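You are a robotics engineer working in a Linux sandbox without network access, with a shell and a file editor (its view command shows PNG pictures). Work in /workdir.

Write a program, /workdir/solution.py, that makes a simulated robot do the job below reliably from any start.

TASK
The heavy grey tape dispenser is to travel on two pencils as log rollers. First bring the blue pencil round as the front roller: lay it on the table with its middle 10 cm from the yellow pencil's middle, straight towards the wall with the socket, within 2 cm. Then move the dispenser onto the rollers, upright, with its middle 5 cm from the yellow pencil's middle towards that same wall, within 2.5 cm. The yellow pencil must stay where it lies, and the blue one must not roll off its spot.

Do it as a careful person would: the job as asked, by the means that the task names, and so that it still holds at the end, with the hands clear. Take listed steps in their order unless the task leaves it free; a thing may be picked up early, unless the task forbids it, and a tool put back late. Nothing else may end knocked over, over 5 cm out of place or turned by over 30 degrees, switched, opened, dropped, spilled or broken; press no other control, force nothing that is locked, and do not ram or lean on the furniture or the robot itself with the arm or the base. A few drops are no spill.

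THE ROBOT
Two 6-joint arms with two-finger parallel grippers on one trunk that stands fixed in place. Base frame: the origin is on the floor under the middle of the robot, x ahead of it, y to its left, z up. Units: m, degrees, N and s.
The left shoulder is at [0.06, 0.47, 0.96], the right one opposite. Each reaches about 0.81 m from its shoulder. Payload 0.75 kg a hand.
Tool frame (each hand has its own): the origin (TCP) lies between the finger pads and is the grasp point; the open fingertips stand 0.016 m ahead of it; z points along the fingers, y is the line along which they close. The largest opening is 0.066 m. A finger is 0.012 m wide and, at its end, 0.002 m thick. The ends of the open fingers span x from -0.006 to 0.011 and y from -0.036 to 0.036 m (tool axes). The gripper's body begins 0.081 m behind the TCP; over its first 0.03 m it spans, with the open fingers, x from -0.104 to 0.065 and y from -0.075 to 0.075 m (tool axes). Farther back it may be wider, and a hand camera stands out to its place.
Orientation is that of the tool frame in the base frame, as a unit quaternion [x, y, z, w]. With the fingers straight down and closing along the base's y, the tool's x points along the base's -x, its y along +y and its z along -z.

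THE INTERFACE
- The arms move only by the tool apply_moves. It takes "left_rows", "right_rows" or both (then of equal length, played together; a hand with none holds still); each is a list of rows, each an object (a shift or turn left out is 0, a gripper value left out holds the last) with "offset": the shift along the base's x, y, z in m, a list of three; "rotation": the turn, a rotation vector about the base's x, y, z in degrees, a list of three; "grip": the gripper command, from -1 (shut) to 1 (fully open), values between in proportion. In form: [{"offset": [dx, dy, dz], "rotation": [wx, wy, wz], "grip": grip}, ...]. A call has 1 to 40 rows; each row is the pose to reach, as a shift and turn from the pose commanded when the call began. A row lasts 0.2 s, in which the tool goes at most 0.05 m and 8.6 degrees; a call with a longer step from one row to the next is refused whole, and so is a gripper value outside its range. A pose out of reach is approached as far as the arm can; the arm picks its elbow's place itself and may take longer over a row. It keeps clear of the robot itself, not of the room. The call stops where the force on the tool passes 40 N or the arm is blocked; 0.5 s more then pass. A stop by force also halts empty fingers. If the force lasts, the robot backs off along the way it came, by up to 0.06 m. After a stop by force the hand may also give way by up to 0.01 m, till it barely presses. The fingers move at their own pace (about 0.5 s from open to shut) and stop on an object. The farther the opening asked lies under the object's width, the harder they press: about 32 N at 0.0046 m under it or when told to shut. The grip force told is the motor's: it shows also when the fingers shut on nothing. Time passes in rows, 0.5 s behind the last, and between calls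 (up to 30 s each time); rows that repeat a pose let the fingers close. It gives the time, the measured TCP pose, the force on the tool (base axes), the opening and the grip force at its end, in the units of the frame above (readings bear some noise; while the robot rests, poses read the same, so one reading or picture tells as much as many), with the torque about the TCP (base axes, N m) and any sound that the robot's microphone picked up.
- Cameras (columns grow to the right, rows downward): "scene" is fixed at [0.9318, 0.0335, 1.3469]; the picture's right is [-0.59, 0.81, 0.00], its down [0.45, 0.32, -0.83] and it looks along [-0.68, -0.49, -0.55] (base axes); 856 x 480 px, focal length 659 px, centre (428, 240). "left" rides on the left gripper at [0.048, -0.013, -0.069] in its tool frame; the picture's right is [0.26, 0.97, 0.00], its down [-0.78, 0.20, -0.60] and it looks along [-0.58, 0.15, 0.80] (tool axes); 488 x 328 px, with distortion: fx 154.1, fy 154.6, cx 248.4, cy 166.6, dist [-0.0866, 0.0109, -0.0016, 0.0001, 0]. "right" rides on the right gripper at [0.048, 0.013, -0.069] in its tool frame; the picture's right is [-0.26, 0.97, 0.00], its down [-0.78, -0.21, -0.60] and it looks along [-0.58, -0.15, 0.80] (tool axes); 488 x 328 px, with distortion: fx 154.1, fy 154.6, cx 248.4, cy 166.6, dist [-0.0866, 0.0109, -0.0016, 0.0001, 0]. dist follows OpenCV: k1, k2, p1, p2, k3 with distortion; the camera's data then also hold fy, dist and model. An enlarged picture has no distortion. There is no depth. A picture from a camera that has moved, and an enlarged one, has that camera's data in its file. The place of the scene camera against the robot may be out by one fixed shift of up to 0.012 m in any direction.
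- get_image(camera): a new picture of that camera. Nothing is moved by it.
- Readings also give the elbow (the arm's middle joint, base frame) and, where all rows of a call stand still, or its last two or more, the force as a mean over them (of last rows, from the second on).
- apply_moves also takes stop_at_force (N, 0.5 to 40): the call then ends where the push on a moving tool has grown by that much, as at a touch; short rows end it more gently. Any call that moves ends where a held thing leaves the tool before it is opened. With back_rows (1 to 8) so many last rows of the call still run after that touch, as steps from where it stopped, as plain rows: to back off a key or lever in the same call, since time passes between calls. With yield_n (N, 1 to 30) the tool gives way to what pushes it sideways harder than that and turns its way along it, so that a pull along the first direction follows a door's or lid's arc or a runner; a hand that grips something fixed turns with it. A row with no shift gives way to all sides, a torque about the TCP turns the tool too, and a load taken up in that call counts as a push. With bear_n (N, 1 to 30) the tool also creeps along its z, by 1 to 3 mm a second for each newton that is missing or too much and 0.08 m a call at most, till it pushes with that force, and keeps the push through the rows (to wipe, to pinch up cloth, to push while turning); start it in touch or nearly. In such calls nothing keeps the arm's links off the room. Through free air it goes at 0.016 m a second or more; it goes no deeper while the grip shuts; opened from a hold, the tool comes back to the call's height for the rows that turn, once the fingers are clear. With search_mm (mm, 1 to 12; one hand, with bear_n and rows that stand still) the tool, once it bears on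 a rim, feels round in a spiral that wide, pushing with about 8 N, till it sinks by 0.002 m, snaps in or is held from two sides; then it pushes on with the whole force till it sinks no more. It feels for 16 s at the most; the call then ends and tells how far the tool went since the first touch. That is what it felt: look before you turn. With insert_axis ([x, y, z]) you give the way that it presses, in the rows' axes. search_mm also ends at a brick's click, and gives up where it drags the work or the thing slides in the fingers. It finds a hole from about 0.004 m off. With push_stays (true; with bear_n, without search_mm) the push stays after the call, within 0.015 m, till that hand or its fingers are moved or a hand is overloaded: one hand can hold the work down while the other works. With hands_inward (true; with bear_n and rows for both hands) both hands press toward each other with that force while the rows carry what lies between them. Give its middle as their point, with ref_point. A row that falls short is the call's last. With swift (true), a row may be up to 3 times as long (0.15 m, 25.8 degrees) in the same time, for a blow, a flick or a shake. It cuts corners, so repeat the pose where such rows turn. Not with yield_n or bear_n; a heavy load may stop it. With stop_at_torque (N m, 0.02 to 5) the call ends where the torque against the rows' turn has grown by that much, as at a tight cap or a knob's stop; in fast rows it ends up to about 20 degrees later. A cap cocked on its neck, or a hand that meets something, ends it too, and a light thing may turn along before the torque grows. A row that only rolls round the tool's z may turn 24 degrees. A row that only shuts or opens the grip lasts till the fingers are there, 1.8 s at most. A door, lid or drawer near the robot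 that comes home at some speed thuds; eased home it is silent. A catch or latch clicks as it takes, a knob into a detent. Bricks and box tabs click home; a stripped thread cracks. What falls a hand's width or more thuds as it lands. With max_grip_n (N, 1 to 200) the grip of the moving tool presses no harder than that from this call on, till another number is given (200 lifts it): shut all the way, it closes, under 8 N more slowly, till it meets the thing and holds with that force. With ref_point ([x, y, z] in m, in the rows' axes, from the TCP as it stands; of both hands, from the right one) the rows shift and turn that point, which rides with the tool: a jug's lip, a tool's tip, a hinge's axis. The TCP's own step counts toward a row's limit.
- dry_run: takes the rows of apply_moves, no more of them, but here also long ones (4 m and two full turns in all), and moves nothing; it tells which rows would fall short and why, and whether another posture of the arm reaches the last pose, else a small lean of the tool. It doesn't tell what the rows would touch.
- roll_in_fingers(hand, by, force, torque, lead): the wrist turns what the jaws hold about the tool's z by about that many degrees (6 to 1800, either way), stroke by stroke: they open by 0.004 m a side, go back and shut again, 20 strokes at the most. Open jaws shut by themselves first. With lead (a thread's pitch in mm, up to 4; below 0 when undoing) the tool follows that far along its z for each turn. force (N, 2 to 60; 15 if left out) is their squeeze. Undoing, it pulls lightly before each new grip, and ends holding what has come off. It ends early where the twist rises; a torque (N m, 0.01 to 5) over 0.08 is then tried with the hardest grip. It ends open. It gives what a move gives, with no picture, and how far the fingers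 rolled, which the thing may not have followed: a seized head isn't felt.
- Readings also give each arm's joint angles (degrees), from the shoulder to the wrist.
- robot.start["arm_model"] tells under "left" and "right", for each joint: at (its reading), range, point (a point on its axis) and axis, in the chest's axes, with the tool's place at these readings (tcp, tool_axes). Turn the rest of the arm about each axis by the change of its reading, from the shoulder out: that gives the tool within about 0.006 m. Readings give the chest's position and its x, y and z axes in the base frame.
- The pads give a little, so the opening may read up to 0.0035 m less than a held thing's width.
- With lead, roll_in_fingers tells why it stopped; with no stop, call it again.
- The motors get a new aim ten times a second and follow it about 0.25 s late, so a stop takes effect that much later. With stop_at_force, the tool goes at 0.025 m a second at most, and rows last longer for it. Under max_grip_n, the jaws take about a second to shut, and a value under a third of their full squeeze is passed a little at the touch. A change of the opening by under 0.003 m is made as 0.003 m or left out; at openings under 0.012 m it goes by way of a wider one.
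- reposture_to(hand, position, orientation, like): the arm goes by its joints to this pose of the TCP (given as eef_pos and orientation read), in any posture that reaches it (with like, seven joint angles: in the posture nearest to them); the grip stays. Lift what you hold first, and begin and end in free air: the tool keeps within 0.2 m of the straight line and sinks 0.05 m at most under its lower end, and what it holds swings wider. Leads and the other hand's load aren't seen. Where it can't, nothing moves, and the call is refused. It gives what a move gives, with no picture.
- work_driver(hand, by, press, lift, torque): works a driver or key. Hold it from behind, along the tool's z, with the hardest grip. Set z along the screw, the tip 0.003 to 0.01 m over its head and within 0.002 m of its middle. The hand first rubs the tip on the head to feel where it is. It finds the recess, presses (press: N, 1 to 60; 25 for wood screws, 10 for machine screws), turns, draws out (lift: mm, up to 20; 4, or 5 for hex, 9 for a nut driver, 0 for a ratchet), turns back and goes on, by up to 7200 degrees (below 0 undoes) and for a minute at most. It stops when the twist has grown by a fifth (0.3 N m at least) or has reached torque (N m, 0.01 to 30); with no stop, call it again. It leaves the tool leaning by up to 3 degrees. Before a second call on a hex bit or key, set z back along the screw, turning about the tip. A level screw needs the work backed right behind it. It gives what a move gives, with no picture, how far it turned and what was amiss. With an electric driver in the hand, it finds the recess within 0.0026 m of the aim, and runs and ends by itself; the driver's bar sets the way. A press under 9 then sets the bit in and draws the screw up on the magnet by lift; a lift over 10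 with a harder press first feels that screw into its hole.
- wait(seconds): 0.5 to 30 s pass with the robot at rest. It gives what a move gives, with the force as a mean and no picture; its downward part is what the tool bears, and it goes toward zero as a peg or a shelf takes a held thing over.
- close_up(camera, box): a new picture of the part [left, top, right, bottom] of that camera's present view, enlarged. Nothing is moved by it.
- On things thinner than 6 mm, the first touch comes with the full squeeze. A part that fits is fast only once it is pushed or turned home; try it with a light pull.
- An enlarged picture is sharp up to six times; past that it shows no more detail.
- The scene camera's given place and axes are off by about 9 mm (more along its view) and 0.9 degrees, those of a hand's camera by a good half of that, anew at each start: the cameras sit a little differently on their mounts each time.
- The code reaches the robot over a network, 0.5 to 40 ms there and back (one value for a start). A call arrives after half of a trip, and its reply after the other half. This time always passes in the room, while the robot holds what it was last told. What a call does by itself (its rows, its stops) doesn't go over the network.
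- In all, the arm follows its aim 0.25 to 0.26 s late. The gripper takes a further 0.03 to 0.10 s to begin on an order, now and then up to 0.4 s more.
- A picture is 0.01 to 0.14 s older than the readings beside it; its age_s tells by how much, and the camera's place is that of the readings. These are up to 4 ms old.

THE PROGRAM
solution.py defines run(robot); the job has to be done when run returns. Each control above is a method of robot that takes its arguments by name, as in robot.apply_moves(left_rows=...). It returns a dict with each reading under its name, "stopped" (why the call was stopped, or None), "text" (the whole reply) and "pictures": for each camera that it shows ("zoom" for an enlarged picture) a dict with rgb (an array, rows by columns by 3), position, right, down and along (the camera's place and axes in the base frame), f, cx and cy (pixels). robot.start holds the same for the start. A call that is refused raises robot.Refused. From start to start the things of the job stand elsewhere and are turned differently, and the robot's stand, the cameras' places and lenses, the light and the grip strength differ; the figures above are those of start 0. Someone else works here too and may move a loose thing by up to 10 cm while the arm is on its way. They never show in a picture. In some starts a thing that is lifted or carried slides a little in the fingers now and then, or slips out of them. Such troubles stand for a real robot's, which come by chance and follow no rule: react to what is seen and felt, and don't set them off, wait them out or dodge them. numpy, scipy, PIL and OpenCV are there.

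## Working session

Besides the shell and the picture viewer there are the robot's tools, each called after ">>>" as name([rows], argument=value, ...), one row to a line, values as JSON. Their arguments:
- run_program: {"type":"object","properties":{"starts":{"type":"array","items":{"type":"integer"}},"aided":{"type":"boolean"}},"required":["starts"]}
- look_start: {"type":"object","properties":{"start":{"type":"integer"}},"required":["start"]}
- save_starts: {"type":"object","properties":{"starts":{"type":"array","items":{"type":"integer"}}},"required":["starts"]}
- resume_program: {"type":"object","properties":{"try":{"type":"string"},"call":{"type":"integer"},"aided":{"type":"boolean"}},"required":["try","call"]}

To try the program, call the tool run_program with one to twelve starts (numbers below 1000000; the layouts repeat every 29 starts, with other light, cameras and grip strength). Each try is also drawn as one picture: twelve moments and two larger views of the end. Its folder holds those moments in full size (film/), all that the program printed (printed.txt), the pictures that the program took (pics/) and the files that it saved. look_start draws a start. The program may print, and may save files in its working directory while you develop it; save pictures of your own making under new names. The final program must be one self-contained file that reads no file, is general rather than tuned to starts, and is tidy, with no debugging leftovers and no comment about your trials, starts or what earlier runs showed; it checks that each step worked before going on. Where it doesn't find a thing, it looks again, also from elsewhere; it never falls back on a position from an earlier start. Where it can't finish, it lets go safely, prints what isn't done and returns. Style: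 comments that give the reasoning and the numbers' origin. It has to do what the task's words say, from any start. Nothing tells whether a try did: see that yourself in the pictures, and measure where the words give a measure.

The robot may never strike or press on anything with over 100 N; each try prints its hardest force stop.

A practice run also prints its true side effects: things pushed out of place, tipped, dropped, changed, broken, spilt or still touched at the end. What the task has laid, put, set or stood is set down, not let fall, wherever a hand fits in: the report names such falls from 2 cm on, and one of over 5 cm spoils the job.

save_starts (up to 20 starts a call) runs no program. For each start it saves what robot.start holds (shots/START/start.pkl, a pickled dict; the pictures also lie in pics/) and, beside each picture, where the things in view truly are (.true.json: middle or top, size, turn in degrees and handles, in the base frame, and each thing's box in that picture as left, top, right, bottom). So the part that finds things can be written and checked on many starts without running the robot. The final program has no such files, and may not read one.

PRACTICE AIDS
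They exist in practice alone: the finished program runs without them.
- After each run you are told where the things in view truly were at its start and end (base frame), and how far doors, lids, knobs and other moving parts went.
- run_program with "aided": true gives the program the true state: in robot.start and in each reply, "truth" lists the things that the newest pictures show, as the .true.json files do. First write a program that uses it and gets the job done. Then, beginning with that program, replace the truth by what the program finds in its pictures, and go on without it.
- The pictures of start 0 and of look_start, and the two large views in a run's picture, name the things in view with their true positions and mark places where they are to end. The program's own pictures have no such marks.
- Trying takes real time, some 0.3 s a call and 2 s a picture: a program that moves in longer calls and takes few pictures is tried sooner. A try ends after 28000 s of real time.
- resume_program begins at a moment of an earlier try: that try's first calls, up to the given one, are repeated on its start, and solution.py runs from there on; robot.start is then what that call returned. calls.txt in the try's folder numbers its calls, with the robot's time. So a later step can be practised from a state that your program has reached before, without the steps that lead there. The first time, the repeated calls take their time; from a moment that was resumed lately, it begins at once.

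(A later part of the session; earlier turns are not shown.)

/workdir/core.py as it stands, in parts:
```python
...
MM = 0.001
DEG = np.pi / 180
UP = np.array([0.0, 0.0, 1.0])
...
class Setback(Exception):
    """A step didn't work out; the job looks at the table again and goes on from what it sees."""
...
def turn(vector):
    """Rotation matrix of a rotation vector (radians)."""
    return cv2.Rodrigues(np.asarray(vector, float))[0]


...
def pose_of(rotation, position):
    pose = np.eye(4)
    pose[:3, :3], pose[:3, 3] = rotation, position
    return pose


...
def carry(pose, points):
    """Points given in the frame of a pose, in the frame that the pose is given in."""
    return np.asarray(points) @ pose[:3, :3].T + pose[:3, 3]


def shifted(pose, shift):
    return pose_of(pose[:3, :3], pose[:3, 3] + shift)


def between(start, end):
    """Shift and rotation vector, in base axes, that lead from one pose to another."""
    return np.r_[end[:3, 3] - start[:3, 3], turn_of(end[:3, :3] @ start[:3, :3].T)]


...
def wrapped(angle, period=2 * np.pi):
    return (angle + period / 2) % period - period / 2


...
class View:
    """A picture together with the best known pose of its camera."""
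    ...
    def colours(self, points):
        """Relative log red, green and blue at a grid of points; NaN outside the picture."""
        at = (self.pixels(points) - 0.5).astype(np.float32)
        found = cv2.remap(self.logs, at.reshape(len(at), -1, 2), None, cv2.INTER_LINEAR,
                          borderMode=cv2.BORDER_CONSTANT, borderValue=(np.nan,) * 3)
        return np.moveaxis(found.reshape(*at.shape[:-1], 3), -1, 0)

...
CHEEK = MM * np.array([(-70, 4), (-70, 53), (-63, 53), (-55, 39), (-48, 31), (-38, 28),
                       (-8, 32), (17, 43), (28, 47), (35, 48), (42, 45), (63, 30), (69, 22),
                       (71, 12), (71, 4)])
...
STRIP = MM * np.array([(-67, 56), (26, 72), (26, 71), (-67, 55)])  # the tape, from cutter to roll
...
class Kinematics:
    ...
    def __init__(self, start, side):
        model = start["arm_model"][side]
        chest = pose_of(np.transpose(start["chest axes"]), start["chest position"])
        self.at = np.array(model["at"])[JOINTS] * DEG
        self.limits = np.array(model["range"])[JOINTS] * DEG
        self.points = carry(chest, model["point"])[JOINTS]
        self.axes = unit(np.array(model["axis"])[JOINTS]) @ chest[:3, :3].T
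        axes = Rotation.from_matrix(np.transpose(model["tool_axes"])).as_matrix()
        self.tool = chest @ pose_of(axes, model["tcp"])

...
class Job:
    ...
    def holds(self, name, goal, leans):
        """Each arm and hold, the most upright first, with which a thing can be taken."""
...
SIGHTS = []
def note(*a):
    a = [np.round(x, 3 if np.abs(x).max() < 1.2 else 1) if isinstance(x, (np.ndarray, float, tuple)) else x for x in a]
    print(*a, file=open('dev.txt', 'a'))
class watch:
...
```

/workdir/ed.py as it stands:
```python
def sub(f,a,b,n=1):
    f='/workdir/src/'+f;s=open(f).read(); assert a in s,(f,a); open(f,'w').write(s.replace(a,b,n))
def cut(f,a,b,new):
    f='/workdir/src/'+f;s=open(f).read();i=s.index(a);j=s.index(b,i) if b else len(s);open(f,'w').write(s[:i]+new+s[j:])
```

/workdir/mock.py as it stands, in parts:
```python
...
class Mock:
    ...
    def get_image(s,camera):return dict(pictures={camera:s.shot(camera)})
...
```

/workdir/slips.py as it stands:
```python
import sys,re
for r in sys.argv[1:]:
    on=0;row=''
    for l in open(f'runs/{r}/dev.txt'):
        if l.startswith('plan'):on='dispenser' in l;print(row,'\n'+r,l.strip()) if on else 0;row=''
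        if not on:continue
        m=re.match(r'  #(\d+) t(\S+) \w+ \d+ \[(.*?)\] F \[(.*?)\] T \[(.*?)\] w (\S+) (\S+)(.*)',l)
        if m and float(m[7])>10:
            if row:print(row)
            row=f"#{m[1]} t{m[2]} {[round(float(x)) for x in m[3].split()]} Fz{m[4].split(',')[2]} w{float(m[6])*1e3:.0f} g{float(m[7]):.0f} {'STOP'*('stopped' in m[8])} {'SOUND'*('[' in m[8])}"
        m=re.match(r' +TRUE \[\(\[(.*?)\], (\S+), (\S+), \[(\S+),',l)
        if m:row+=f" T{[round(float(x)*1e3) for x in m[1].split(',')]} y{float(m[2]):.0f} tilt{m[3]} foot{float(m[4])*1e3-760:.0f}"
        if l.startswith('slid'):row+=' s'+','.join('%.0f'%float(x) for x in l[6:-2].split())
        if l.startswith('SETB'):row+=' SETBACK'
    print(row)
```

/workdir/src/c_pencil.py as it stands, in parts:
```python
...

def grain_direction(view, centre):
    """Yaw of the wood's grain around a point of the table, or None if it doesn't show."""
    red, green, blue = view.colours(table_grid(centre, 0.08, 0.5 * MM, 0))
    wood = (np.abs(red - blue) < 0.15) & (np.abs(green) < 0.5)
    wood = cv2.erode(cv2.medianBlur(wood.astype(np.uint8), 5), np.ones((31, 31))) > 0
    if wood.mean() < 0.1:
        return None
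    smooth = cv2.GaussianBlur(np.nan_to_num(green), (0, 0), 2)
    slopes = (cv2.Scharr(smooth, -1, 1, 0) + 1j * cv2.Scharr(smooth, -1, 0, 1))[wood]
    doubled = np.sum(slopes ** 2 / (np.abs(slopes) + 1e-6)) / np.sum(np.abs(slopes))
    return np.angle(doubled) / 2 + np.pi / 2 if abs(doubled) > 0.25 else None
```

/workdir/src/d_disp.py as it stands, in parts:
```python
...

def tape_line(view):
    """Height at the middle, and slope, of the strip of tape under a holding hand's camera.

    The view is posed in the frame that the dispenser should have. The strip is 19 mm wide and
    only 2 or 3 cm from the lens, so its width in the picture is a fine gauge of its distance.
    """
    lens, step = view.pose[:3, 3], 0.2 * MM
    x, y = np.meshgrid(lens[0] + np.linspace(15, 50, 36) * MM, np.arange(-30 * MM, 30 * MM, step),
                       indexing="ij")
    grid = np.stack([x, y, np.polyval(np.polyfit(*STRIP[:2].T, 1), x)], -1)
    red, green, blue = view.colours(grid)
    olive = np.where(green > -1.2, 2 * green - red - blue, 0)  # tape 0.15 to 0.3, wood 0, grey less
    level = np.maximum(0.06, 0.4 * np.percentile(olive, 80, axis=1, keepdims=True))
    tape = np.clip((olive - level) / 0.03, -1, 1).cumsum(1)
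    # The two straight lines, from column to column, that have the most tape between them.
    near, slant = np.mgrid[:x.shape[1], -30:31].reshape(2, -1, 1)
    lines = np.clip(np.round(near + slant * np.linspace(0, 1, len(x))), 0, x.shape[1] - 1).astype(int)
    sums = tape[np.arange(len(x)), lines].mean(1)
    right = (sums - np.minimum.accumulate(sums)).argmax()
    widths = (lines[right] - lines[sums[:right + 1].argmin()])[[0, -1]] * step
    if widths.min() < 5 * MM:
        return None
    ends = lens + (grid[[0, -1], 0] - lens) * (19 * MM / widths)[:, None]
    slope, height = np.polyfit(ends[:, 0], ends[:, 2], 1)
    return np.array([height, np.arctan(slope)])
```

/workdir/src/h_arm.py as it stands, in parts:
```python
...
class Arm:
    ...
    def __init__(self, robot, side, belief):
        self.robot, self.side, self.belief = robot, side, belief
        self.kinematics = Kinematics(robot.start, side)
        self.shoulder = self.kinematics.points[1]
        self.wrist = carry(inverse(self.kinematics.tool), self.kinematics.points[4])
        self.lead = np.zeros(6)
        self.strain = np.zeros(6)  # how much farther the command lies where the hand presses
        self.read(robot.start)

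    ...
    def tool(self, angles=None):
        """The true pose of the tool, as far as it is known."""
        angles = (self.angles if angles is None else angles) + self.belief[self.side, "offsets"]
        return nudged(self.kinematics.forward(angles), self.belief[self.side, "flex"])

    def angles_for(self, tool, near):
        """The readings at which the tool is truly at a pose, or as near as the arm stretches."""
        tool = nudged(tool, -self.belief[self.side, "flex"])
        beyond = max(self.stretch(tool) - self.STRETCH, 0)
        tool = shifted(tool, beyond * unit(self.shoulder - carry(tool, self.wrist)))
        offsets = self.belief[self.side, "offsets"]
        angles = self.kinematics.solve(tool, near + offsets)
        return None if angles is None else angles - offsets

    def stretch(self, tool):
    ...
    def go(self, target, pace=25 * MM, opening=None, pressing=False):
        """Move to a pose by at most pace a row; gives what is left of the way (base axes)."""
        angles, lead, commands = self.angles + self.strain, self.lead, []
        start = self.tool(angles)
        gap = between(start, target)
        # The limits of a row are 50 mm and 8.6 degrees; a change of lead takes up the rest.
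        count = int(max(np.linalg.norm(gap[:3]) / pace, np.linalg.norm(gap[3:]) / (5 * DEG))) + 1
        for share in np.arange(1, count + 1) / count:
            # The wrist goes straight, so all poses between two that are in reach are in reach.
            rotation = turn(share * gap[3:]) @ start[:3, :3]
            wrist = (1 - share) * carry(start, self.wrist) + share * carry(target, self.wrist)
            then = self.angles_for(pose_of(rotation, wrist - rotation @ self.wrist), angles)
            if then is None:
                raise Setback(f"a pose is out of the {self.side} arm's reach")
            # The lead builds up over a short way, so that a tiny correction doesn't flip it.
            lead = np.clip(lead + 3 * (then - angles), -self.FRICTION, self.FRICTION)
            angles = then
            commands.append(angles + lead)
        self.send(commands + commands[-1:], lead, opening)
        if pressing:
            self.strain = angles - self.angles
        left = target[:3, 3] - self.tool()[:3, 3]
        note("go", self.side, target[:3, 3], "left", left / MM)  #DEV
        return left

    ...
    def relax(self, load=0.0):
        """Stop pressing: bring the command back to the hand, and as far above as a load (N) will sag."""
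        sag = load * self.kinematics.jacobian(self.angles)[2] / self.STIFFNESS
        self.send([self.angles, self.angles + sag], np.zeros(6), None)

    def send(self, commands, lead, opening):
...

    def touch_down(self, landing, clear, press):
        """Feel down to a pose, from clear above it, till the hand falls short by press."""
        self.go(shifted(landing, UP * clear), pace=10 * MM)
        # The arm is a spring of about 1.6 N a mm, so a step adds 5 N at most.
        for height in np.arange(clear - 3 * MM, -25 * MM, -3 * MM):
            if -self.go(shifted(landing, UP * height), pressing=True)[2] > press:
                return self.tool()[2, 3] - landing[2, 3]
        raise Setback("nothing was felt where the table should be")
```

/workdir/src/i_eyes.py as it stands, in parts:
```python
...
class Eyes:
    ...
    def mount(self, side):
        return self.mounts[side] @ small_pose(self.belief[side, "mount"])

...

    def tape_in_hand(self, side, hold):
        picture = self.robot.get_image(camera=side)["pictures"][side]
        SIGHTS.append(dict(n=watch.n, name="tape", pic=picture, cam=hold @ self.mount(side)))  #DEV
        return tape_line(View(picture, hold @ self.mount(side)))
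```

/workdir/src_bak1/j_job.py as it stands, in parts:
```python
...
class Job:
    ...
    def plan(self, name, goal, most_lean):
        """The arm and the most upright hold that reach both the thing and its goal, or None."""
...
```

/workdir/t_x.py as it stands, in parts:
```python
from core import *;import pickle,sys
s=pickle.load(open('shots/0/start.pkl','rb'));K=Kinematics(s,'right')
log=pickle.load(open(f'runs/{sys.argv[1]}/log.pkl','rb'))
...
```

View /workdir/pics/m.png

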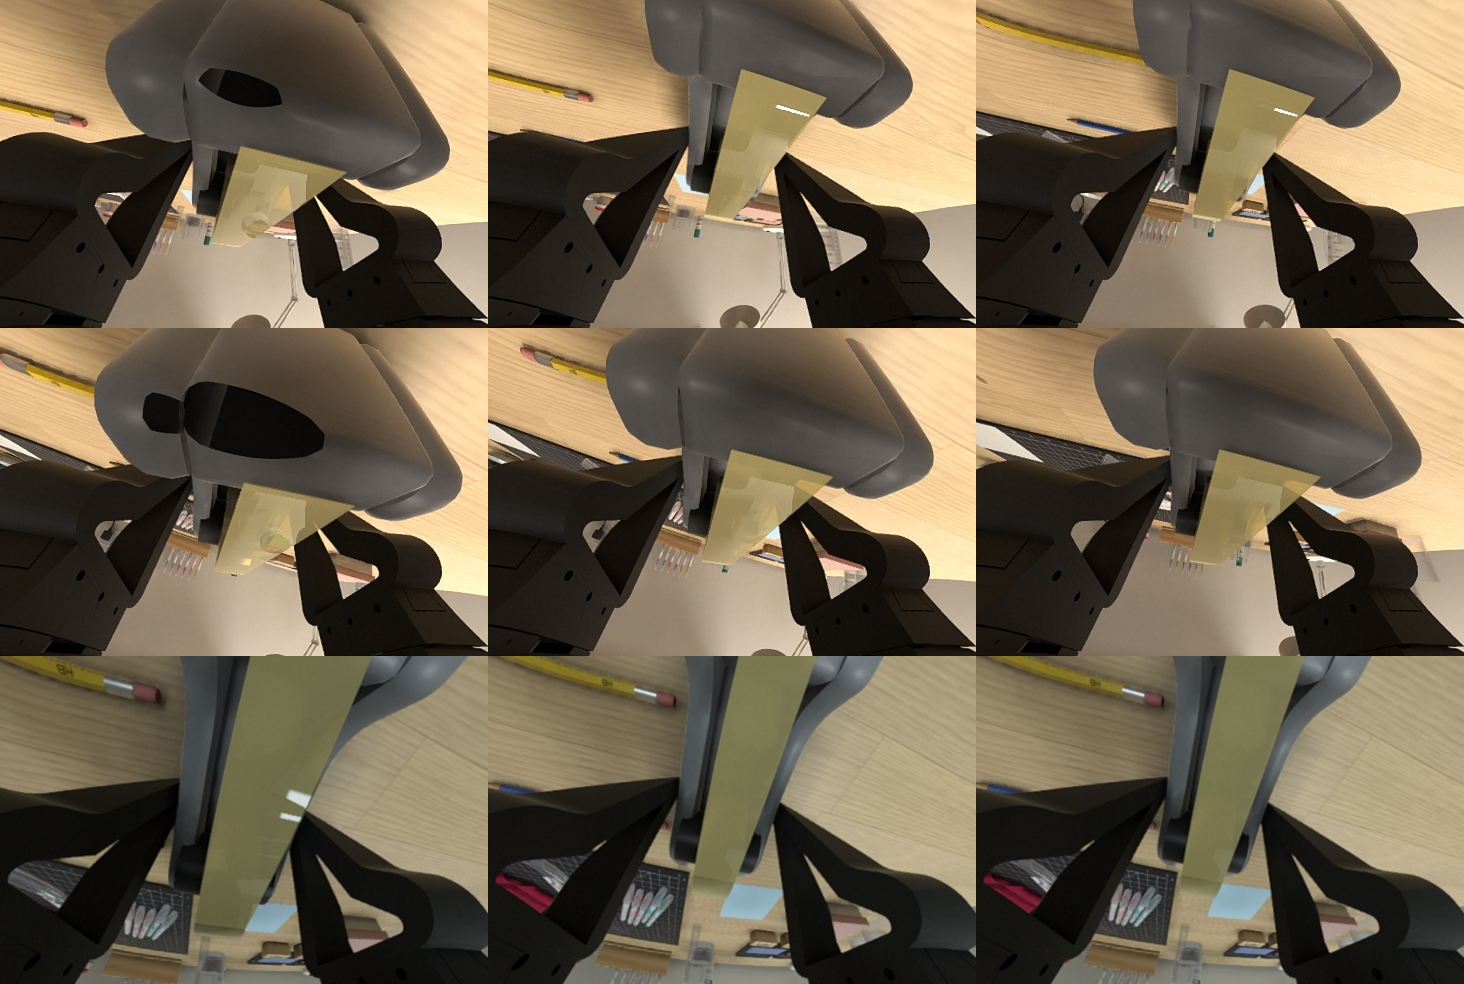

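```bash
cd /workdir && cat > t_sink.py <<'E'
import pickle,sys,glob,time
from core import *
def strip_edges(view, sunk):
    x, y = np.meshgrid(np.arange(-66, 26, 2) * MM, np.arange(-20, 20, 0.5) * MM, indexing="ij")
    grid = np.stack([x, y, np.interp(x, *STRIP[:2].T) - sunk], -1)
    red, green, blue = view.colours(grid)
    hue = np.where(green > -1.5, 2*green - red - blue, np.nan)
    e = np.nan_to_num(hue[:, 4:] - hue[:, :-4]).ravel()
    return e / (np.linalg.norm(e) + 1e-6)
for r in sorted(glob.glob('runs/01[145]_*')):
    S=[s for s in pickle.load(open(f'{r}/sights.pkl','rb')) if s['name']=='tape']
    last=-99;o=[]
    for s in S:
        v=View(s['pic'],s['cam'])
        if s['n']-last>6: T=strip_edges(v,0);o.append(f"\n  #{s['n']}")
        else:
            c=np.array([T@strip_edges(v,k*MM) for k in range(0,33,2)]);o.append(f'{2*c.argmax()}({c.max()*10:.0f}/{c[0]*10:.0f})' if c.argmax() else f'.{c[0]*10:.0f}')
        last=s['n']
    print(r,' '.join(o))
E
time python3 t_sink.py
```

```text
runs/011_start0 
  #88 .5 .6 
  #135 .6 .6 
  #183 .6 .6 
  #229 .6 .6 
  #275 .7 
  #322 .8 .7 
  #369 .7 
  #412 .7 
  #458 .7 
  #502 .7 .7 
  #547 .7
runs/011_start2 
  #82 .9 .9 .9 .9 .9 .9 .8 .8 .8 .8 .8 .9 .8 .9
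runs/011_start27 
  #93 .7 .6 .6 .5 .5 .4 .4 .4 .5 .6 .6 .6 .6 .6 .6 .6 .6 .6 .6 .6 .6 .6 .6 
  #183 .9 .6 
  #225 .7 2(6/6) 
  #268 .8 2(6/6) 
  #311 .8 .5 
  #357 .7 .5 
  #401 .8 .6 .6 .6 
  #452 .7 .3 .3 .4 .3 .3 .3 .3 .3 .3 .3 .3 
  #565 .8 .6 .6 .6 .6 .6 .6 .6
runs/014_start0 
  #122 2(6/6) 4(6/3) .3 .3 .3 .4 .4 .4 .4 .4 .3 .3 .3 .3
runs/014_start23 
  #100
runs/014_start27 
  #78
runs/015_start14 
  #114 .8 .9 .9 .9 .9 .9 .8 .8 .8 .8 .7 .8 .7 .7 .8 .8 .8
runs/015_start22 
  #72 .9 
  #121 .9 .9 .9 .9 .8 .8 .7 
  #177 .6 .7 .8 .8 .7 .7 .7 .7
runs/015_start24 
  #148 .9 .9 .9 .9 .9 .9 .9 .9 .8 .8 .7 .7 .8 .9 .9 .9
runs/015_start3 
  #98 20(5/3) 
  #138 .9 .9 .9 .9 .8 .8 .8 .9 .9 .9 .9 .9 .8 .8
runs/015_start4 
  #78 .7 .7 .7 .8 .7 .7 .7 .7 .7 .7 .7 .7 .7 .7 .7 .6 .6 .6 .6 .6 .7
runs/015_start5 
  #119 4(5/1) 6(5/1) 18(3/-0) 18(4/1) 18(3/1) 12(2/1) 18(3/0) 18(2/0) 18(2/0) 18(3/0) 18(3/0) 18(3/0) 
  #180 
  #220 .8 .8 .8 .8 .8 
  #318 
  #347 .7 .7 .7 .7 .7 
  #389 2(3/2) 8(3/2) 8(3/2) 8(3/2) 8(3/2) 8(3/2) 8(3/1) 8(3/1) 8(3/1) 8(3/1) 
  #451 .6 .6 .6 .6 .7 .7 .7 .6 .6 .6 .6 .6 .6 .5 
  #564 .7
runs/015_start7 
  #87 .9 .9 .9 .10 .9 4(8/4) 4(8/4) 4(8/4) 4(8/4) 4(8/4) 4(8/4) 4(7/4) 4(7/4) 4(7/4) 4(7/4) 4(8/4) 4(8/4) 4(8/4) 4(8/4) 4(7/4)
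runs/015_start9 
  #77 .8 .8 .8 .7 .8 .8 .8 .8 .8 .8 .8 .8 .8 .7 .7
real	0m4.833s
user	0m3.078s
sys	0m0.802s
```

```bash
cd /workdir && cat > t_sink.py <<'E'
import pickle,sys,glob,time
from core import *
MODE=sys.argv[1]
def strip_edges(view, sunk):
    x, y = np.meshgrid(np.arange(-70, 26, 2) * MM, np.arange(-36, 36, 0.5) * MM, indexing="ij")
    top = np.interp(x, *STRIP[:2].T)
    ch = np.interp(x, *CHEEK[1:-2].T)
    out=[]
    for z,keep,f in ((top,np.abs(y)<18*MM,lambda r,g,b:2*g-r-b),(ch,np.abs(y)>20*MM,lambda r,g,b:r-b))[:int(MODE)]:
        red, green, blue = view.colours(np.stack([x,y,z-sunk],-1))
        hue = np.where((green > -1.5)&keep, f(red,green,blue), np.nan)
        hue = cv2.blur(hue,(3,1))
        e = np.nan_to_num(hue[:, 4:] - hue[:, :-4]).ravel()
        e = np.tanh(e/float(sys.argv[2]))
        out.append(e)
    e=np.concatenate(out)
    return e / (np.linalg.norm(e) + 1e-6)
for r in sorted(glob.glob('runs/01[145]_*')):
    S=[s for s in pickle.load(open(f'{r}/sights.pkl','rb')) if s['name']=='tape']
    last=-99;o=[]
    for s in S:
        v=View(s['pic'],s['cam'])
        if s['n']-last>6: T=strip_edges(v,0);o.append(f" #{s['n']}:")
        else:
            c=np.array([T@strip_edges(v,k*MM) for k in range(0,33,2)]);o.append(f' {2*c.argmax()}({c.max()*10:.0f}/{c[0]*10:.0f})' if c.argmax() else f'.')
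        last=s['n']
    print(r[5:],''.join(o))
E
python3 t_sink.py 1 .1; python3 t_sink.py 2 .1; python3 t_sink.py 2 .3
```

```text
011_start0  #88:.. #135:.. #183:.. #229:.. #275:. #322:.. #369:. #412:. #458:. #502:.. #547:.
011_start2  #82:..............
011_start27  #93:....................... #183:.. #225:.. #268:.. #311:.. #357:.. #401:.... #452:............ #565:........
014_start0  #122:..............
014_start23  #100:
014_start27  #78:
015_start14  #114:.................
015_start22  #72:. #121:....... #177:........
015_start24  #148:................
015_start3  #98: 20(5/3) #138:..............
015_start4  #78:.....................
015_start5  #119: 18(4/2) 18(4/1) 18(4/0) 18(4/2) 18(4/2) 18(3/2) 18(3/0) 18(3/0) 18(3/0) 18(3/0) 18(4/0) 18(4/0) #180: #220:..... #318: #347:..... #389: 4(4/2) 8(4/1) 8(5/1) 8(4/2) 8(4/2) 8(5/1) 8(4/1) 8(4/1) 8(4/1) 8(4/1) #451:.............. #564:.
015_start7  #87:..... 4(8/4) 4(8/5) 4(8/4) 4(8/4) 4(8/4) 4(8/4) 4(8/4) 4(7/4) 4(7/4) 4(7/4) 4(8/4) 4(8/4) 4(8/4) 4(8/4) 4(7/4)
015_start9  #77:...............
011_start0  #88:.. #135:.. #183:.. #229:.. #275:. #322:.. #369:. #412:. #458:. #502:.. #547:.
011_start2  #82:..............
011_start27  #93:....................... #183:.. #225:.. #268:.. #311:.. #357:.. #401:.... #452:............ #565:........
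014_start0  #122:..............
014_start23  #100:
014_start27  #78:
015_start14  #114:.................
015_start22  #72:. #121:....... #177:........
015_start24  #148:................
015_start3  #98: 20(5/1) #138:..............
015_start4  #78:.....................
015_start5  #119: 18(4/1) 18(4/1) 18(4/0) 18(4/1) 18(3/1) 18(3/1) 18(3/-0) 18(3/-1) 18(3/-0) 18(3/-0) 18(3/-1) 18(3/-0) #180: #220:..... #318: #347:..... #389: 8(4/2) 8(4/1) 8(4/1) 8(4/1) 8(4/1) 8(4/1) 8(4/1) 8(4/1) 8(4/1) 8(4/1) #451:.............. #564:.
015_start7  #87:..... 6(7/4) 6(7/4) 6(7/3) 6(7/3) 6(7/3) 6(7/3) 6(7/3) 6(7/3) 6(7/3) 6(7/3) 6(7/3) 6(7/3) 6(7/3) 6(7/4) 6(7/3)
015_start9  #77:...............
011_start0  #88:.. #135:.. #183:.. #229:.. #275:. #322:.. #369:. #412:. #458:. #502:.. #547:.
011_start2  #82:..............
011_start27  #93:....................... #183:.. #225:.. #268:.. #311:.. #357:.. #401:.... #452:............ #565:........
014_start0  #122:..............
014_start23  #100:
014_start27  #78:
015_start14  #114:.................
015_start22  #72:. #121:....... #177:........
015_start24  #148:................
015_start3  #98: 20(5/1) #138:..............
015_start4  #78:.....................
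015_start5  #119: 18(4/1) 18(4/1) 18(4/0) 18(4/1) 18(4/1) 18(3/1) 18(3/-0) 18(3/-1) 18(3/-0) 18(3/-0) 18(3/-0) 18(3/-0) #180: #220:..... #318: #347:..... #389: 8(4/1) 8(4/1) 8(4/1) 8(4/1) 8(4/1) 8(4/1) 8(4/1) 8(4/1) 8(4/1) 8(4/1) #451:.............. #564:.
015_start7  #87:..... 6(7/4) 6(7/4) 6(7/4) 6(7/4) 6(7/4) 6(7/4) 6(7/4) 6(7/4) 6(7/3) 6(7/3) 6(7/4) 6(7/3) 6(7/3) 6(7/4) 6(7/3)
015_start9  #77:...............
```

```bash
cd /workdir && python3 slips.py 015_start7 | cut -c1-120 | head -14; python3 slips.py 015_start22 | cut -c1-120 | head -40
```

```text
 
015_start7 plan dispenser left 0.0
#86 t91.8 [385, 244, 784] Fz 6.0 w58 g33   T[385, 241, 796] y0 tilt0 foot0
#88 t92.8 [385, 244, 784] Fz -7.6 w58 g33  
#89 t94.8 [387, 243, 813] Fz -16.8 w58 g33   T[388, 241, 825] y0 tilt1 foot28 s1,1
#91 t95.8 [385, 241, 815] Fz -16.7 w58 g33   T[386, 239, 827] y0 tilt0 foot30 s1,1
#93 t96.9 [386, 234, 819] Fz -3.1 w58 g33   T[387, 232, 831] y0 tilt1 foot34 s0,0
#95 t98.3 [383, 218, 814] Fz -2.9 w58 g33   T[384, 217, 826] y0 tilt0 foot30 s0,0
#97 t99.5 [385, 210, 814] Fz -2.9 w58 g33   T[386, 207, 826] y0 tilt1 foot29 s0,0
#99 t100.9 [383, 196, 814] Fz -3.1 w58 g33   T[384, 194, 822] y1 tilt1 foot25 s4,-1
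#101 t102.1 [384, 185, 817] Fz -3.5 w58 g34   T[385, 183, 825] y0 tilt1 foot29 s4,-1
#103 t103.2 [383, 174, 818] Fz -3.5 w58 g33   T[385, 172, 826] y0 tilt1 foot29 s4,-1
#105 t104.6 [383, 160, 818] Fz -4.9 w58 g33   T[384, 158, 826] y1 tilt1 foot29 s4,-2
#107 t105.8 [383, 150, 818] Fz -4.0 w58 g33   T[384, 148, 826] y0 tilt1 foot29 s4,-2
 
015_start22 plan dispenser left 0.0
#71 t79.1 [384, 163, 783] Fz 7.1 w58 g21   T[384, 160, 796] y0 tilt0 foot0
#73 t80.0 [384, 163, 783] Fz -9.1 w58 g21  
#74 t82.0 [385, 158, 815] Fz -16.7 w58 g21   T[386, 156, 829] y0 tilt1 foot32 sinf,0 SETBACK
#76 t83.0 [387, 158, 814] Fz -1.6 w58 g20  
#77 t83.9 [386, 158, 808] Fz 0.4 w58 g21  
#78 t84.9 [385, 159, 805] Fz -0.3 w58 g20  
#79 t85.8 [385, 159, 802] Fz 1.1 w58 g21  
#80 t86.8 [385, 158, 800] Fz -0.9 w58 g20  
#81 t87.7 [386, 158, 797] Fz 0.2 w58 g21  
#82 t88.7 [385, 158, 794] Fz 0.5 w58 g21  
#83 t89.6 [385, 158, 791] Fz 0.9 w58 g21  
#84 t90.5 [385, 158, 788] Fz -0.3 w58 g21  
#85 t91.5 [385, 158, 785] Fz 0.1 w58 g21  
#86 t92.4 [386, 158, 784] Fz 1.6 w58 g21  
#87 t93.4 [386, 158, 783] Fz 6.9 w58 g21  
#88 t94.3 [386, 158, 782] Fz 12.5 w58 g21  
#89 t95.3 [386, 158, 782] Fz -4.9 w58 g21   
015_start22 plan dispenser left 0.0
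#120 t121.9 [386, 157, 788] Fz 8.2 w58 g21   T[386, 154, 796] y0 tilt0 foot0
#122 t122.9 [386, 157, 788] Fz -8.2 w58 g21  
#123 t124.7 [387, 155, 812] Fz -17.0 w58 g22   T[387, 153, 819] y1 tilt1 foot23 s3,-0
#125 t125.6 [386, 158, 816] Fz -16.4 w58 g22   T[386, 155, 824] y1 tilt0 foot27 s-5,-7
#127 t127.0 [386, 142, 823] Fz -4.1 w58 g21   T[386, 140, 831] y0 tilt1 foot34 s-6,-3
#129 t128.2 [386, 135, 816] Fz -3.3 w58 g21   T[385, 132, 823] y1 tilt0 foot27 s-4,-11
#131 t129.6 [385, 120, 815] Fz -3.3 w58 g21   T[384, 118, 823] y1 tilt0 foot26 s-4,-11
#133 t130.8 [384, 111, 816] Fz -4.3 w58 g21   T[384, 109, 823] y0 tilt0 foot27 s-4,-9
#135 t132.2 [382, 96, 815] Fz -4.2 w58 g22   T[382, 94, 822] y0 tilt1 foot25 sinf,0 SETBACK
#137 t133.2 [383, 95, 811] Fz -0.6 w58 g21  
#138 t134.2 [382, 97, 805] Fz -0.3 w58 g21  
#139 t135.1 [381, 97, 803] Fz -0.9 w58 g21  
#140 t136.1 [381, 97, 801] Fz 0.5 w58 g21  
#141 t137.0 [381, 98, 797] Fz 1.4 w58 g21  
#142 t138.0 [382, 97, 796] Fz 2.7 w58 g21  
#143 t138.9 [382, 97, 796] Fz 7.6 w58 g21  
#144 t139.8 [382, 96, 796] Fz 10.1 w58 g21  
#145 t140.8 [382, 97, 797] Fz -5.3 w58 g21   
015_start22 plan dispenser left 0.0
#176 t168.0 [382, 97, 794] Fz 7.6 w58 g21   T[381, 94, 804] y0 tilt0 foot7
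```

```bash
cd /workdir && python3 - <<'E'
from ed import *
cut('d_disp.py','def tape_line',None,'''def dispenser_markings(view, sunk):
    """The changes of hue across the strip of tape and the cheeks, if all lies that much lower."""
    x, y = np.meshgrid(np.arange(-70, 26, 2) * MM, np.arange(-36, 36, 0.5) * MM, indexing="ij")
    on_strip, on_cheek = np.abs(y) < 18 * MM, np.abs(y) > 20 * MM
    z = np.where(on_strip, np.interp(x, *STRIP[:2].T), np.interp(x, *CHEEK[1:-2].T))
    red, green, blue = view.colours(np.stack([x, y, z - sunk], -1))
    hue = np.where(on_strip, 2 * green - red - blue, red - blue)  # olive on grey; grey on wood
    hue = cv2.blur(np.where((on_strip | on_cheek) & (green > -1.5), hue, np.nan), (3, 1))
    changes = np.tanh(np.nan_to_num(hue[:, 4:] - hue[:, :-4]).ravel() / 0.3)
    return changes / (np.linalg.norm(changes) + 1e-6)


def dispenser_sunk(first, now):
    """How far it has slid down between two views of the holding hand, posed in its own frame."""
    wanted = dispenser_markings(first, 0)
    depths = np.arange(0, 33, 2) * MM  # the fingers overlap its flanks by 31 mm
    return max(depths, key=lambda depth: wanted @ dispenser_markings(now, depth))


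''')
cut('i_eyes.py','    def tape_in_hand',None,'''    def view_of_held(self, side, hold):
        """The hand's view, posed in the frame of the thing that it holds."""
        picture = self.robot.get_image(camera=side)["pictures"][side]
        SIGHTS.append(dict(n=watch.n, name="tape", pic=picture, cam=hold @ self.mount(side)))  #DEV
        return View(picture, hold @ self.mount(side))


''')
cut('c_pencil.py','def grain_direction',None,'')
E
cat > t_td.py <<'E'
import sys,glob,re,numpy as np
for d in sorted(sum((glob.glob(f'/workdir/runs/{p}*') for p in sys.argv[1:]),[])):
    seq=[]
    for l in open(d+'/dev.txt'):
        m=re.match(r'  #(\d+) t(\S+) (\w)\w+ \d+ \[(.*?)\] F \[(.*?)\] T \[(.*?)\] w (\S+) (\S+)(.*)',l)
        if m: cur=[int(m[1]),float(m[4].split()[2]),float(m[5].split(',')[2]),float(m[7])*1e3]
        if l.startswith('plan'):plan=l.split()
        if l.startswith('go '): seq.append(cur+[float(re.findall(r'\[(.*?)\]',l)[1].split()[2])])
        if l.startswith('touch'):
            s=seq[-6:];print(d.split('_start')[-1],plan[1][0],plan[3][:2],f'w{s[-1][3]:.0f} #{s[-1][0]} e{float(l.split()[1]):.0f}:',' '.join(f'{a[1]-760:.1f}/{-a[4]:.0f}/{a[2]:.0f}' for a in s))
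E
python3 t_td.py 015 014
```

```text
0 b 0. w31 #37 e2: 51.9/-1/7 21.7/1/6 17.2/-1/5 14.8/-0/7 14.9/3/12 14.7/6/16
0 b 0. w6 #56 e2: 23.6/-0/5 20.8/-0/5 17.0/-1/5 15.4/0/6 15.1/3/11 15.0/6/13
0 d 28 w58 #95 e1: 27.6/1/-12 27.8/1/-12 27.7/6/3 27.3/8/12 27.1/11/15 27.0/14/18
0 d 28 w58 #162 e1: 38.3/4/2 36.0/4/2 35.5/7/4 35.0/9/6 34.1/11/9 34.1/14/12
23 b 0. w31 #35 e2: 57.4/-0/5 23.0/2/4 18.4/0/5 15.0/-0/9 15.0/3/12 15.0/6/17
23 b 0. w6 #51 e2: 23.4/-0/5 20.4/-0/6 17.2/-1/4 14.6/-0/7 14.6/3/10 14.6/6/13
23 d 28 w58 #137 e1: 40.4/3/1 39.9/6/3 37.9/7/3 37.3/9/5 37.0/12/6 37.0/15/8
27 b 0. w29 #30 e5: 106.8/3/6 55.0/1/5 20.0/0/5 16.4/-0/5 16.3/3/10 16.3/6/15
27 b 0. w6 #46 e4: 21.0/-2/5 19.8/-0/5 17.0/-0/5 16.1/2/10 16.1/5/12 15.4/7/16
27 d 28 w58 #112 e3: 40.0/1/1 40.1/4/2 40.0/7/3 39.0/9/4 37.4/11/5 36.1/12/5
14 b 4. w30 #62 e2: 57.3/0/6 20.6/-2/5 19.8/0/4 18.8/2/5 16.1/2/8 16.1/6/11
14 b 4. w6 #81 e2: 21.0/-3/4 18.9/-2/3 17.0/-1/6 16.2/1/10 16.3/4/11 16.3/8/14
14 d 0. w58 #159 e-3: 35.9/0/-1 32.5/-0/0 30.3/0/0 29.5/3/3 29.4/6/8 29.3/8/8
22 b 16 w31 #27 e2: 62.2/2/4 25.2/-2/5 25.0/1/5 21.8/1/6 21.8/4/10 21.4/6/16
22 b 16 w6 #38 e20: 46.5/-3/3 49.2/-1/2 39.2/-4/0 40.8/1/-1 41.9/5/4 39.8/6/5
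22 d 0. w58 #88 e-4: 31.0/2/1 27.6/2/-0 24.9/2/0 23.5/4/2 23.1/7/7 22.5/9/12
22 d 0. w58 #144 e10: 43.3/0/-1 40.6/1/0 37.1/0/1 36.3/2/3 36.2/5/8 36.2/8/10
22 d 0. w58 #204 e-1: 39.6/1/-0 37.1/1/-1 35.1/2/1 34.3/4/5 34.2/7/6 34.2/10/9
24 b 4. w31 #84 e4: 104.5/4/6 50.7/-2/5 18.2/-2/5 17.5/0/5 16.3/2/7 16.2/5/14
24 b 4. w6 #101 e4: 21.1/-2/3 20.4/0/5 17.0/-0/4 16.1/2/6 15.7/4/11 15.7/8/13
24 d 4. w58 #191 e-1: 35.2/1/-2 30.8/-1/-0 30.5/2/2 30.4/5/4 30.3/8/8 30.3/11/11
3 b 20 w30 #47 e5: 94.3/1/2 50.7/-2/4 21.0/-1/4 19.2/1/6 18.3/3/9 18.3/6/12
3 b 20 w6 #64 e6: 27.0/1/4 21.5/-2/3 19.9/-0/5 18.2/1/8 18.4/4/8 18.4/7/10
3 d 0. w58 #106 e19: 54.6/-3/-17 54.2/6/1 47.1/2/3 46.6/4/12 46.6/7/20 46.5/10/24
3 d 0. w58 #177 e-0: 40.1/0/0 38.0/1/0 34.7/1/4 34.8/4/4 34.8/7/9 34.7/10/12
4 b 12 w30 #28 e6: 190.2/-1/-5 93.6/-5/-3 57.9/4/3 23.4/2/4 20.1/2/6 20.0/4/10
4 b 12 w6 #42 e7: 30.2/2/5 26.9/2/4 23.0/1/5 20.6/1/8 20.6/4/9 20.7/7/12
4 d 20 w58 #132 e-5: 42.1/4/-0 40.1/5/0 37.8/5/1 33.7/4/-1 33.0/7/2 32.8/9/4
5 b 8. w29 #31 e2: 56.2/3/6 20.9/-1/4 20.5/2/4 18.5/3/5 16.3/4/7 16.1/6/11
5 b 8. w6 #47 e2: 26.5/2/4 22.5/2/3 19.8/2/5 16.5/2/5 15.7/4/6 15.7/7/9
5 b 12 w28 #79 e1: 53.5/0/3 21.1/-2/3 16.2/-4/4 16.0/-1/7 16.0/2/10 16.2/5/13
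5 b 12 w6 #86 e29: 16.2/5/13 36.3/-8/-7 47.2/3/-5 39.4/-2/-1 42.8/5/2 43.7/8/4
5 d 28 w58 #153 e7: 56.8/-1/1 54.7/-0/1 51.5/-0/1 51.2/2/2 51.1/5/6 51.1/8/8
5 d 20 w58 #243 e0: 39.3/4/1 36.7/5/0 32.7/4/0 30.6/5/0 28.7/6/1 28.0/8/7
5 y 0. w29 #270 e4: 104.6/2/6 50.8/-1/6 20.3/0/6 16.3/-1/6 15.5/2/10 15.5/4/18
5 y 0. w6 #289 e2: 23.8/2/5 21.5/3/5 17.6/2/4 14.5/2/6 14.0/4/8 13.9/7/11
5 d 28 w58 #423 e-9: 45.1/-0/0 42.0/-0/0 41.0/2/3 41.0/5/4 41.0/8/6 41.2/11/7
5 d 28 w58 #492 e2: 41.9/6/-0 39.7/7/-0 36.3/6/-0 31.4/5/0 31.3/8/1 30.7/10/3
5 y 0. w29 #515 e3: 51.0/-0/5 18.9/-0/5 15.1/-1/2 14.2/1/7 14.1/4/11 14.1/7/16
5 y 0. w6 #531 e2: 23.3/0/5 20.8/1/4 18.2/1/5 14.8/1/6 13.9/3/10 13.8/6/14
7 b 16 w30 #38 e4: 102.3/3/6 52.9/-1/4 23.0/-0/5 19.9/-0/6 19.0/2/7 19.0/5/12
7 b 16 w6 #55 e4: 23.8/-4/4 21.4/-3/6 18.1/-3/5 18.0/-0/6 18.2/3/8 17.8/5/10
7 d 0. w58 #137 e-0: 44.0/1/-1 41.4/1/-0 38.5/2/-0 36.7/3/3 36.1/5/6 36.0/8/8
9 b 0. w29 #28 e6: 102.5/1/7 53.1/1/6 17.4/-2/6 16.7/1/6 16.7/4/11 16.6/7/17
9 b 0. w6 #44 e7: 27.1/2/5 24.5/2/5 20.8/1/5 17.3/1/5 16.9/4/8 16.8/6/12
9 d 20 w58 #118 e-2: 37.4/2/-0 32.8/0/-1 29.9/0/-1 29.6/3/1 29.5/6/4 28.9/8/6
```

```bash
cd /workdir && awk '/  #27 /,/  #41 /' runs/015_start22/dev.txt | sed 's/ T \[[^]]*\]//' | cut -c1-130; awk '/  #79 /,/  #88 /' runs/015_start5/dev.txt | sed 's/ T \[[^]]*\]//' | cut -c1-130;  awk '/  #44 /,/  #51 /' runs/015_start5/dev.txt | sed 's/ T \[[^]]*\]//' | cut -c1-130
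```

```text
  #27 t29.1 right 2 [ 401.4 -135.4  781.4] F [-12.9, -14.5, 15.8] w 0.031 2.3   
go right [ 0.405 -0.145  0.773] left [-0.2 -1.6 -6.1]
touch 2.1
  #28 t30.1 right 2 [ 401.8 -134.5  782.2] F [-4.8, -4.2, 0.1] w 0.03 0.1   
  #29 t31.6 right 4 [ 402.3 -134.   782.9] F [-9.8, -8.4, 0.1] w 0.006 20.6   
  #30 t33.0 right 4 [ 400.5 -138.8  803.9] F [2.1, 2.7, -9.5] w 0.006 20.8   
go right [ 0.405 -0.145  0.808] left [0.2 2.1 5.7]
  #31 t34.7 right 6 [407.7 -97.  815. ] F [-13.7, -13.2, 2.4] w 0.006 20.7   
go right [ 0.412 -0.105  0.808] left [-0.8 -0.8 -5.3]
  #32 t36.3 right 5 [415.3 -57.5 807.7] F [-14.7, -15.2, 3.2] w 0.006 21.3   
go right [ 0.419 -0.066  0.808] left [-2.1 -1.2  2.1]
  #33 t37.8 right 5 [418.7 -21.5 806.5] F [-16.5, -18.2, 2.7] w 0.006 20.7   
go right [ 0.426 -0.027  0.808] left [0.6 1.8 3.3]
  #34 t39.6 right 6 [425.6  21.4 809.2] F [-21.1, -23.4, 2.1] w 0.006 21.4   
go right [0.433 0.012 0.808] left [-0.4 -2.   0.9]
  #35 t40.6 right 2 [424.7  18.3 799.2] F [10.8, 11.0, 0.2] w 0.006 20.9   
go right [0.433 0.012 0.801] left [0.7 1.1 3.9]
  #36 t41.5 right 2 [425.1  20.3 800.8] F [-14.0, -17.1, -0.6] w 0.006 21.2   
go right [0.433 0.012 0.798] left [ 0.329 -0.966 -0.655]
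  #37 t42.5 right 2 [425.6  21.8 801.9] F [-0.5, -0.1, 4.1] w 0.006 20.7   
go right [0.433 0.012 0.795] left [-0.2 -2.5 -4.7]
  #38 t43.4 right 2 [425.6  21.8 799.8] F [6.7, 6.4, 4.8] w 0.006 21.3   
go right [0.433 0.012 0.792] left [-0.1 -2.5 -5.6]
touch 19.7
  #39 t44.4 right 2 [425.5  21.8 799.8] F [-6.6, -8.6, -1.7] w 0.006 21.2   
  #40 t45.9 right 4 [425.6  22.  800.2] F [-6.6, -6.5, -2.0] w 0.024 0.1   
  #41 t47.3 right 4 [425.2  19.1 810.2] F [21.0, 25.1, -7.5] w 0.024 0.1   
  #79 t65.8 right 2 [490.7 -41.4 776.2] F [4.6, 3.7, 12.6] w 0.028 0.0   
go right [ 0.485 -0.044  0.774] left [ 1.3  0.3 -5.2]
touch 1.159
  #80 t66.8 right 2 [490.3 -41.3 776.6] F [16.5, 15.6, 1.2] w 0.029 0.0   
  #81 t68.3 right 4 [490.3 -41.3 776.9] F [-5.6, -5.2, 0.0] w 0.006 21.9   
  #82 t69.6 right 4 [491.9 -43.4 796.3] F [-4.9, -2.6, -7.4] w 0.006 21.8   
go right [ 0.485 -0.044  0.807] left [0.3 2.2 7.9]
  #83 t70.8 right 3 [481.1 -44.4 807.2] F [22.0, 21.3, -5.3] w 0.006 21.5   
go right [ 0.475 -0.05   0.807] left [ 0.8 -2.5 -3. ]
  #84 t71.7 right 2 [482.1 -48.8 799.4] F [16.5, 16.6, -1.3] w 0.006 21.7   
go right [ 0.475 -0.05   0.804] left [-0.2  1.9  1.9]
  #85 t72.6 right 2 [482.5 -45.8 802.8] F [-19.0, -17.0, 1.5] w 0.006 21.6   
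go right [ 0.475 -0.05   0.801] left [-0.6 -1.2 -4.6]
  #86 t73.5 right 2 [483.8 -44.3 803.7] F [0.1, -0.5, 4.5] w 0.006 22.6   
go right [ 0.475 -0.05   0.798] left [-1.9 -2.7 -8.4]
touch 29.3
  #87 t74.5 right 2 [483.  -43.7 802.6] F [11.6, 10.1, -2.8] w 0.006 22.2   
  #88 t76.0 right 4 [482.9 -43.8 802.7] F [6.5, 6.4, -3.3] w 0.023 0.1   
  #44 t41.4 right 2 [485.9 -45.3 779.8] F [-5.8, -6.9, 4.7] w 0.006 22.6   
go right [ 0.482 -0.047  0.782] left [ 0.8 -1.1 -1.8]
  #45 t42.4 right 2 [485.5 -45.8 776.5] F [-11.1, -10.9, 4.6] w 0.006 21.7   
go right [ 0.482 -0.047  0.779] left [ 1.2 -0.6 -1.5]
  #46 t43.3 right 2 [486.4 -45.  775.7] F [-7.8, -7.9, 6.2] w 0.006 22.0   
go right [ 0.482 -0.047  0.776] left [ 0.3 -1.4 -3.7]
  #47 t44.2 right 2 [486.8 -44.6 775.7] F [-6.9, -7.8, 9.2] w 0.006 21.8   
go right [ 0.482 -0.047  0.773] left [-0.1 -1.8 -6.7]
touch 2.2
  #48 t45.2 right 2 [488.9 -42.1 780.6] F [-16.8, -17.0, -0.8] w 0.006 21.9   
  #49 t46.7 right 4 [488.9 -41.6 781. ] F [-13.6, -12.8, 0.3] w 0.023 0.1   
  #50 t48.0 right 4 [488.4 -45.5 787.2] F [18.1, 18.1, -6.3] w 0.023 0.0   
go right [ 0.484 -0.045  0.799] left [0.5 1.6 8.6]
  #51 t49.6 right 5 [489.1 -47.2 819.8] F [-4.3, -3.6, -8.4] w 0.023 0.1   
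```

```bash
cd /workdir && python3 - <<'E'
from ed import *
import pickle,numpy as np
s=pickle.load(open('shots/0/start.pkl','rb'));m=s['arm_model']['right'];print(m['range'],np.array(m['tool_axes'])@m['axis'][6])
cut('h_arm.py','    def touch_down',None,'''    def touch_down(self, landing, clear, press):
        """Feel down to a pose, from clear above it, till the hand stalls and falls behind by press."""
        behind = []
        # The arm is a spring of about 1.6 N a mm, so a step adds 5 N at most. The commands only
        # ever go down, since a joint that turns back makes the hand hop.
        for height in np.arange(clear, -30 * MM, -3 * MM):
            behind.append(-self.go(shifted(landing, UP * height), 6 * MM, pressing=True)[2])
            if behind[-1] - min(behind) > press and behind[-1] - behind[-2] > 2 * MM:
                note("touch", (self.tool()[2, 3] - landing[2, 3]) / MM)  #DEV
                return
        raise Setback("nothing was felt where the table should be")


''')
sub('h_arm.py','''        self.send([self.angles, self.angles + sag], np.zeros(6), None)''','''        lead = self.lead / 2  # too little to move a joint on, yet it keeps it from springing back
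        self.send([self.angles + lead, self.angles + lead + sag], lead, None)''')
sub('h_arm.py','''        return None if angles is None else angles - offsets
''','''        return None if angles is None else wrapped(angles - offsets)
''')
cut('h_arm.py','        gap = between(start, target)\n','            # The lead builds','''
        def angles_at(pose):
            found = self.angles_for(pose, angles)
            if found is None:
                raise Setback(f"a pose is out of the {self.side} arm's reach")
            return found

        # The last joint's roll is taken apart, as the shorter way round may lie past its stop.
        roll = (angles_at(target) - angles)[5] * self.roll_axis
        gap = between(start, target @ pose_of(turn(-roll), 0))
        # The limits of a row are 50 mm and 8.6 degrees; a change of lead takes up the rest.
        turning = np.linalg.norm(gap[3:] + start[:3, :3] @ roll)
        count = int(max(np.linalg.norm(gap[:3]) / pace, turning / (5 * DEG))) + 1
        for share in np.arange(1, count + 1) / count:
            # The wrist goes straight, so all poses between two that are in reach are in reach.
            rotation = turn(share * gap[3:]) @ start[:3, :3] @ turn(share * roll)
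            wrist = (1 - share) * carry(start, self.wrist) + share * carry(target, self.wrist)
            then = angles_at(pose_of(rotation, wrist - rotation @ self.wrist))
''')
sub('h_arm.py','''        self.lead = np.zeros(6)
        self.strain''','''        self.roll_axis = self.kinematics.axes[5] @ self.kinematics.tool[:3, :3]
        self.lead = np.zeros(6)
        self.strain''')
E
sed -n 84,112p src/h_arm.py
```

```text
[[-175.0, 175.0], [-104.0, 70.0], [0.0, 0.0], [2.0, 178.0], [-175.0, 175.0], [-105.0, 126.0], [-175.0, 175.0]] [7.99970000e-04 1.62000000e-06 1.00002485e+00]
        """Move to a pose by at most pace a row; gives what is left of the way (base axes)."""
        angles, lead, commands = self.angles + self.strain, self.lead, []
        start = self.tool(angles)

        def angles_at(pose):
            found = self.angles_for(pose, angles)
            if found is None:
                raise Setback(f"a pose is out of the {self.side} arm's reach")
            return found

        # The last joint's roll is taken apart, as the shorter way round may lie past its stop.
        roll = (angles_at(target) - angles)[5] * self.roll_axis
        gap = between(start, target @ pose_of(turn(-roll), 0))
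        # The limits of a row are 50 mm and 8.6 degrees; a change of lead takes up the rest.
        turning = np.linalg.norm(gap[3:] + start[:3, :3] @ roll)
        count = int(max(np.linalg.norm(gap[:3]) / pace, turning / (5 * DEG))) + 1
        for share in np.arange(1, count + 1) / count:
            # The wrist goes straight, so all poses between two that are in reach are in reach.
            rotation = turn(share * gap[3:]) @ start[:3, :3] @ turn(share * roll)
            wrist = (1 - share) * carry(start, self.wrist) + share * carry(target, self.wrist)
            then = angles_at(pose_of(rotation, wrist - rotation @ self.wrist))
            # The lead builds up over a short way, so that a tiny correction doesn't flip it.
            lead = np.clip(lead + 3 * (then - angles), -self.FRICTION, self.FRICTION)
            angles = then
            commands.append(angles + lead)
        self.send(commands + commands[-1:], lead, opening)
        if pressing:
            self.strain = angles - self.angles
        left = target[:3, 3] - self.tool()[:3, 3]
```

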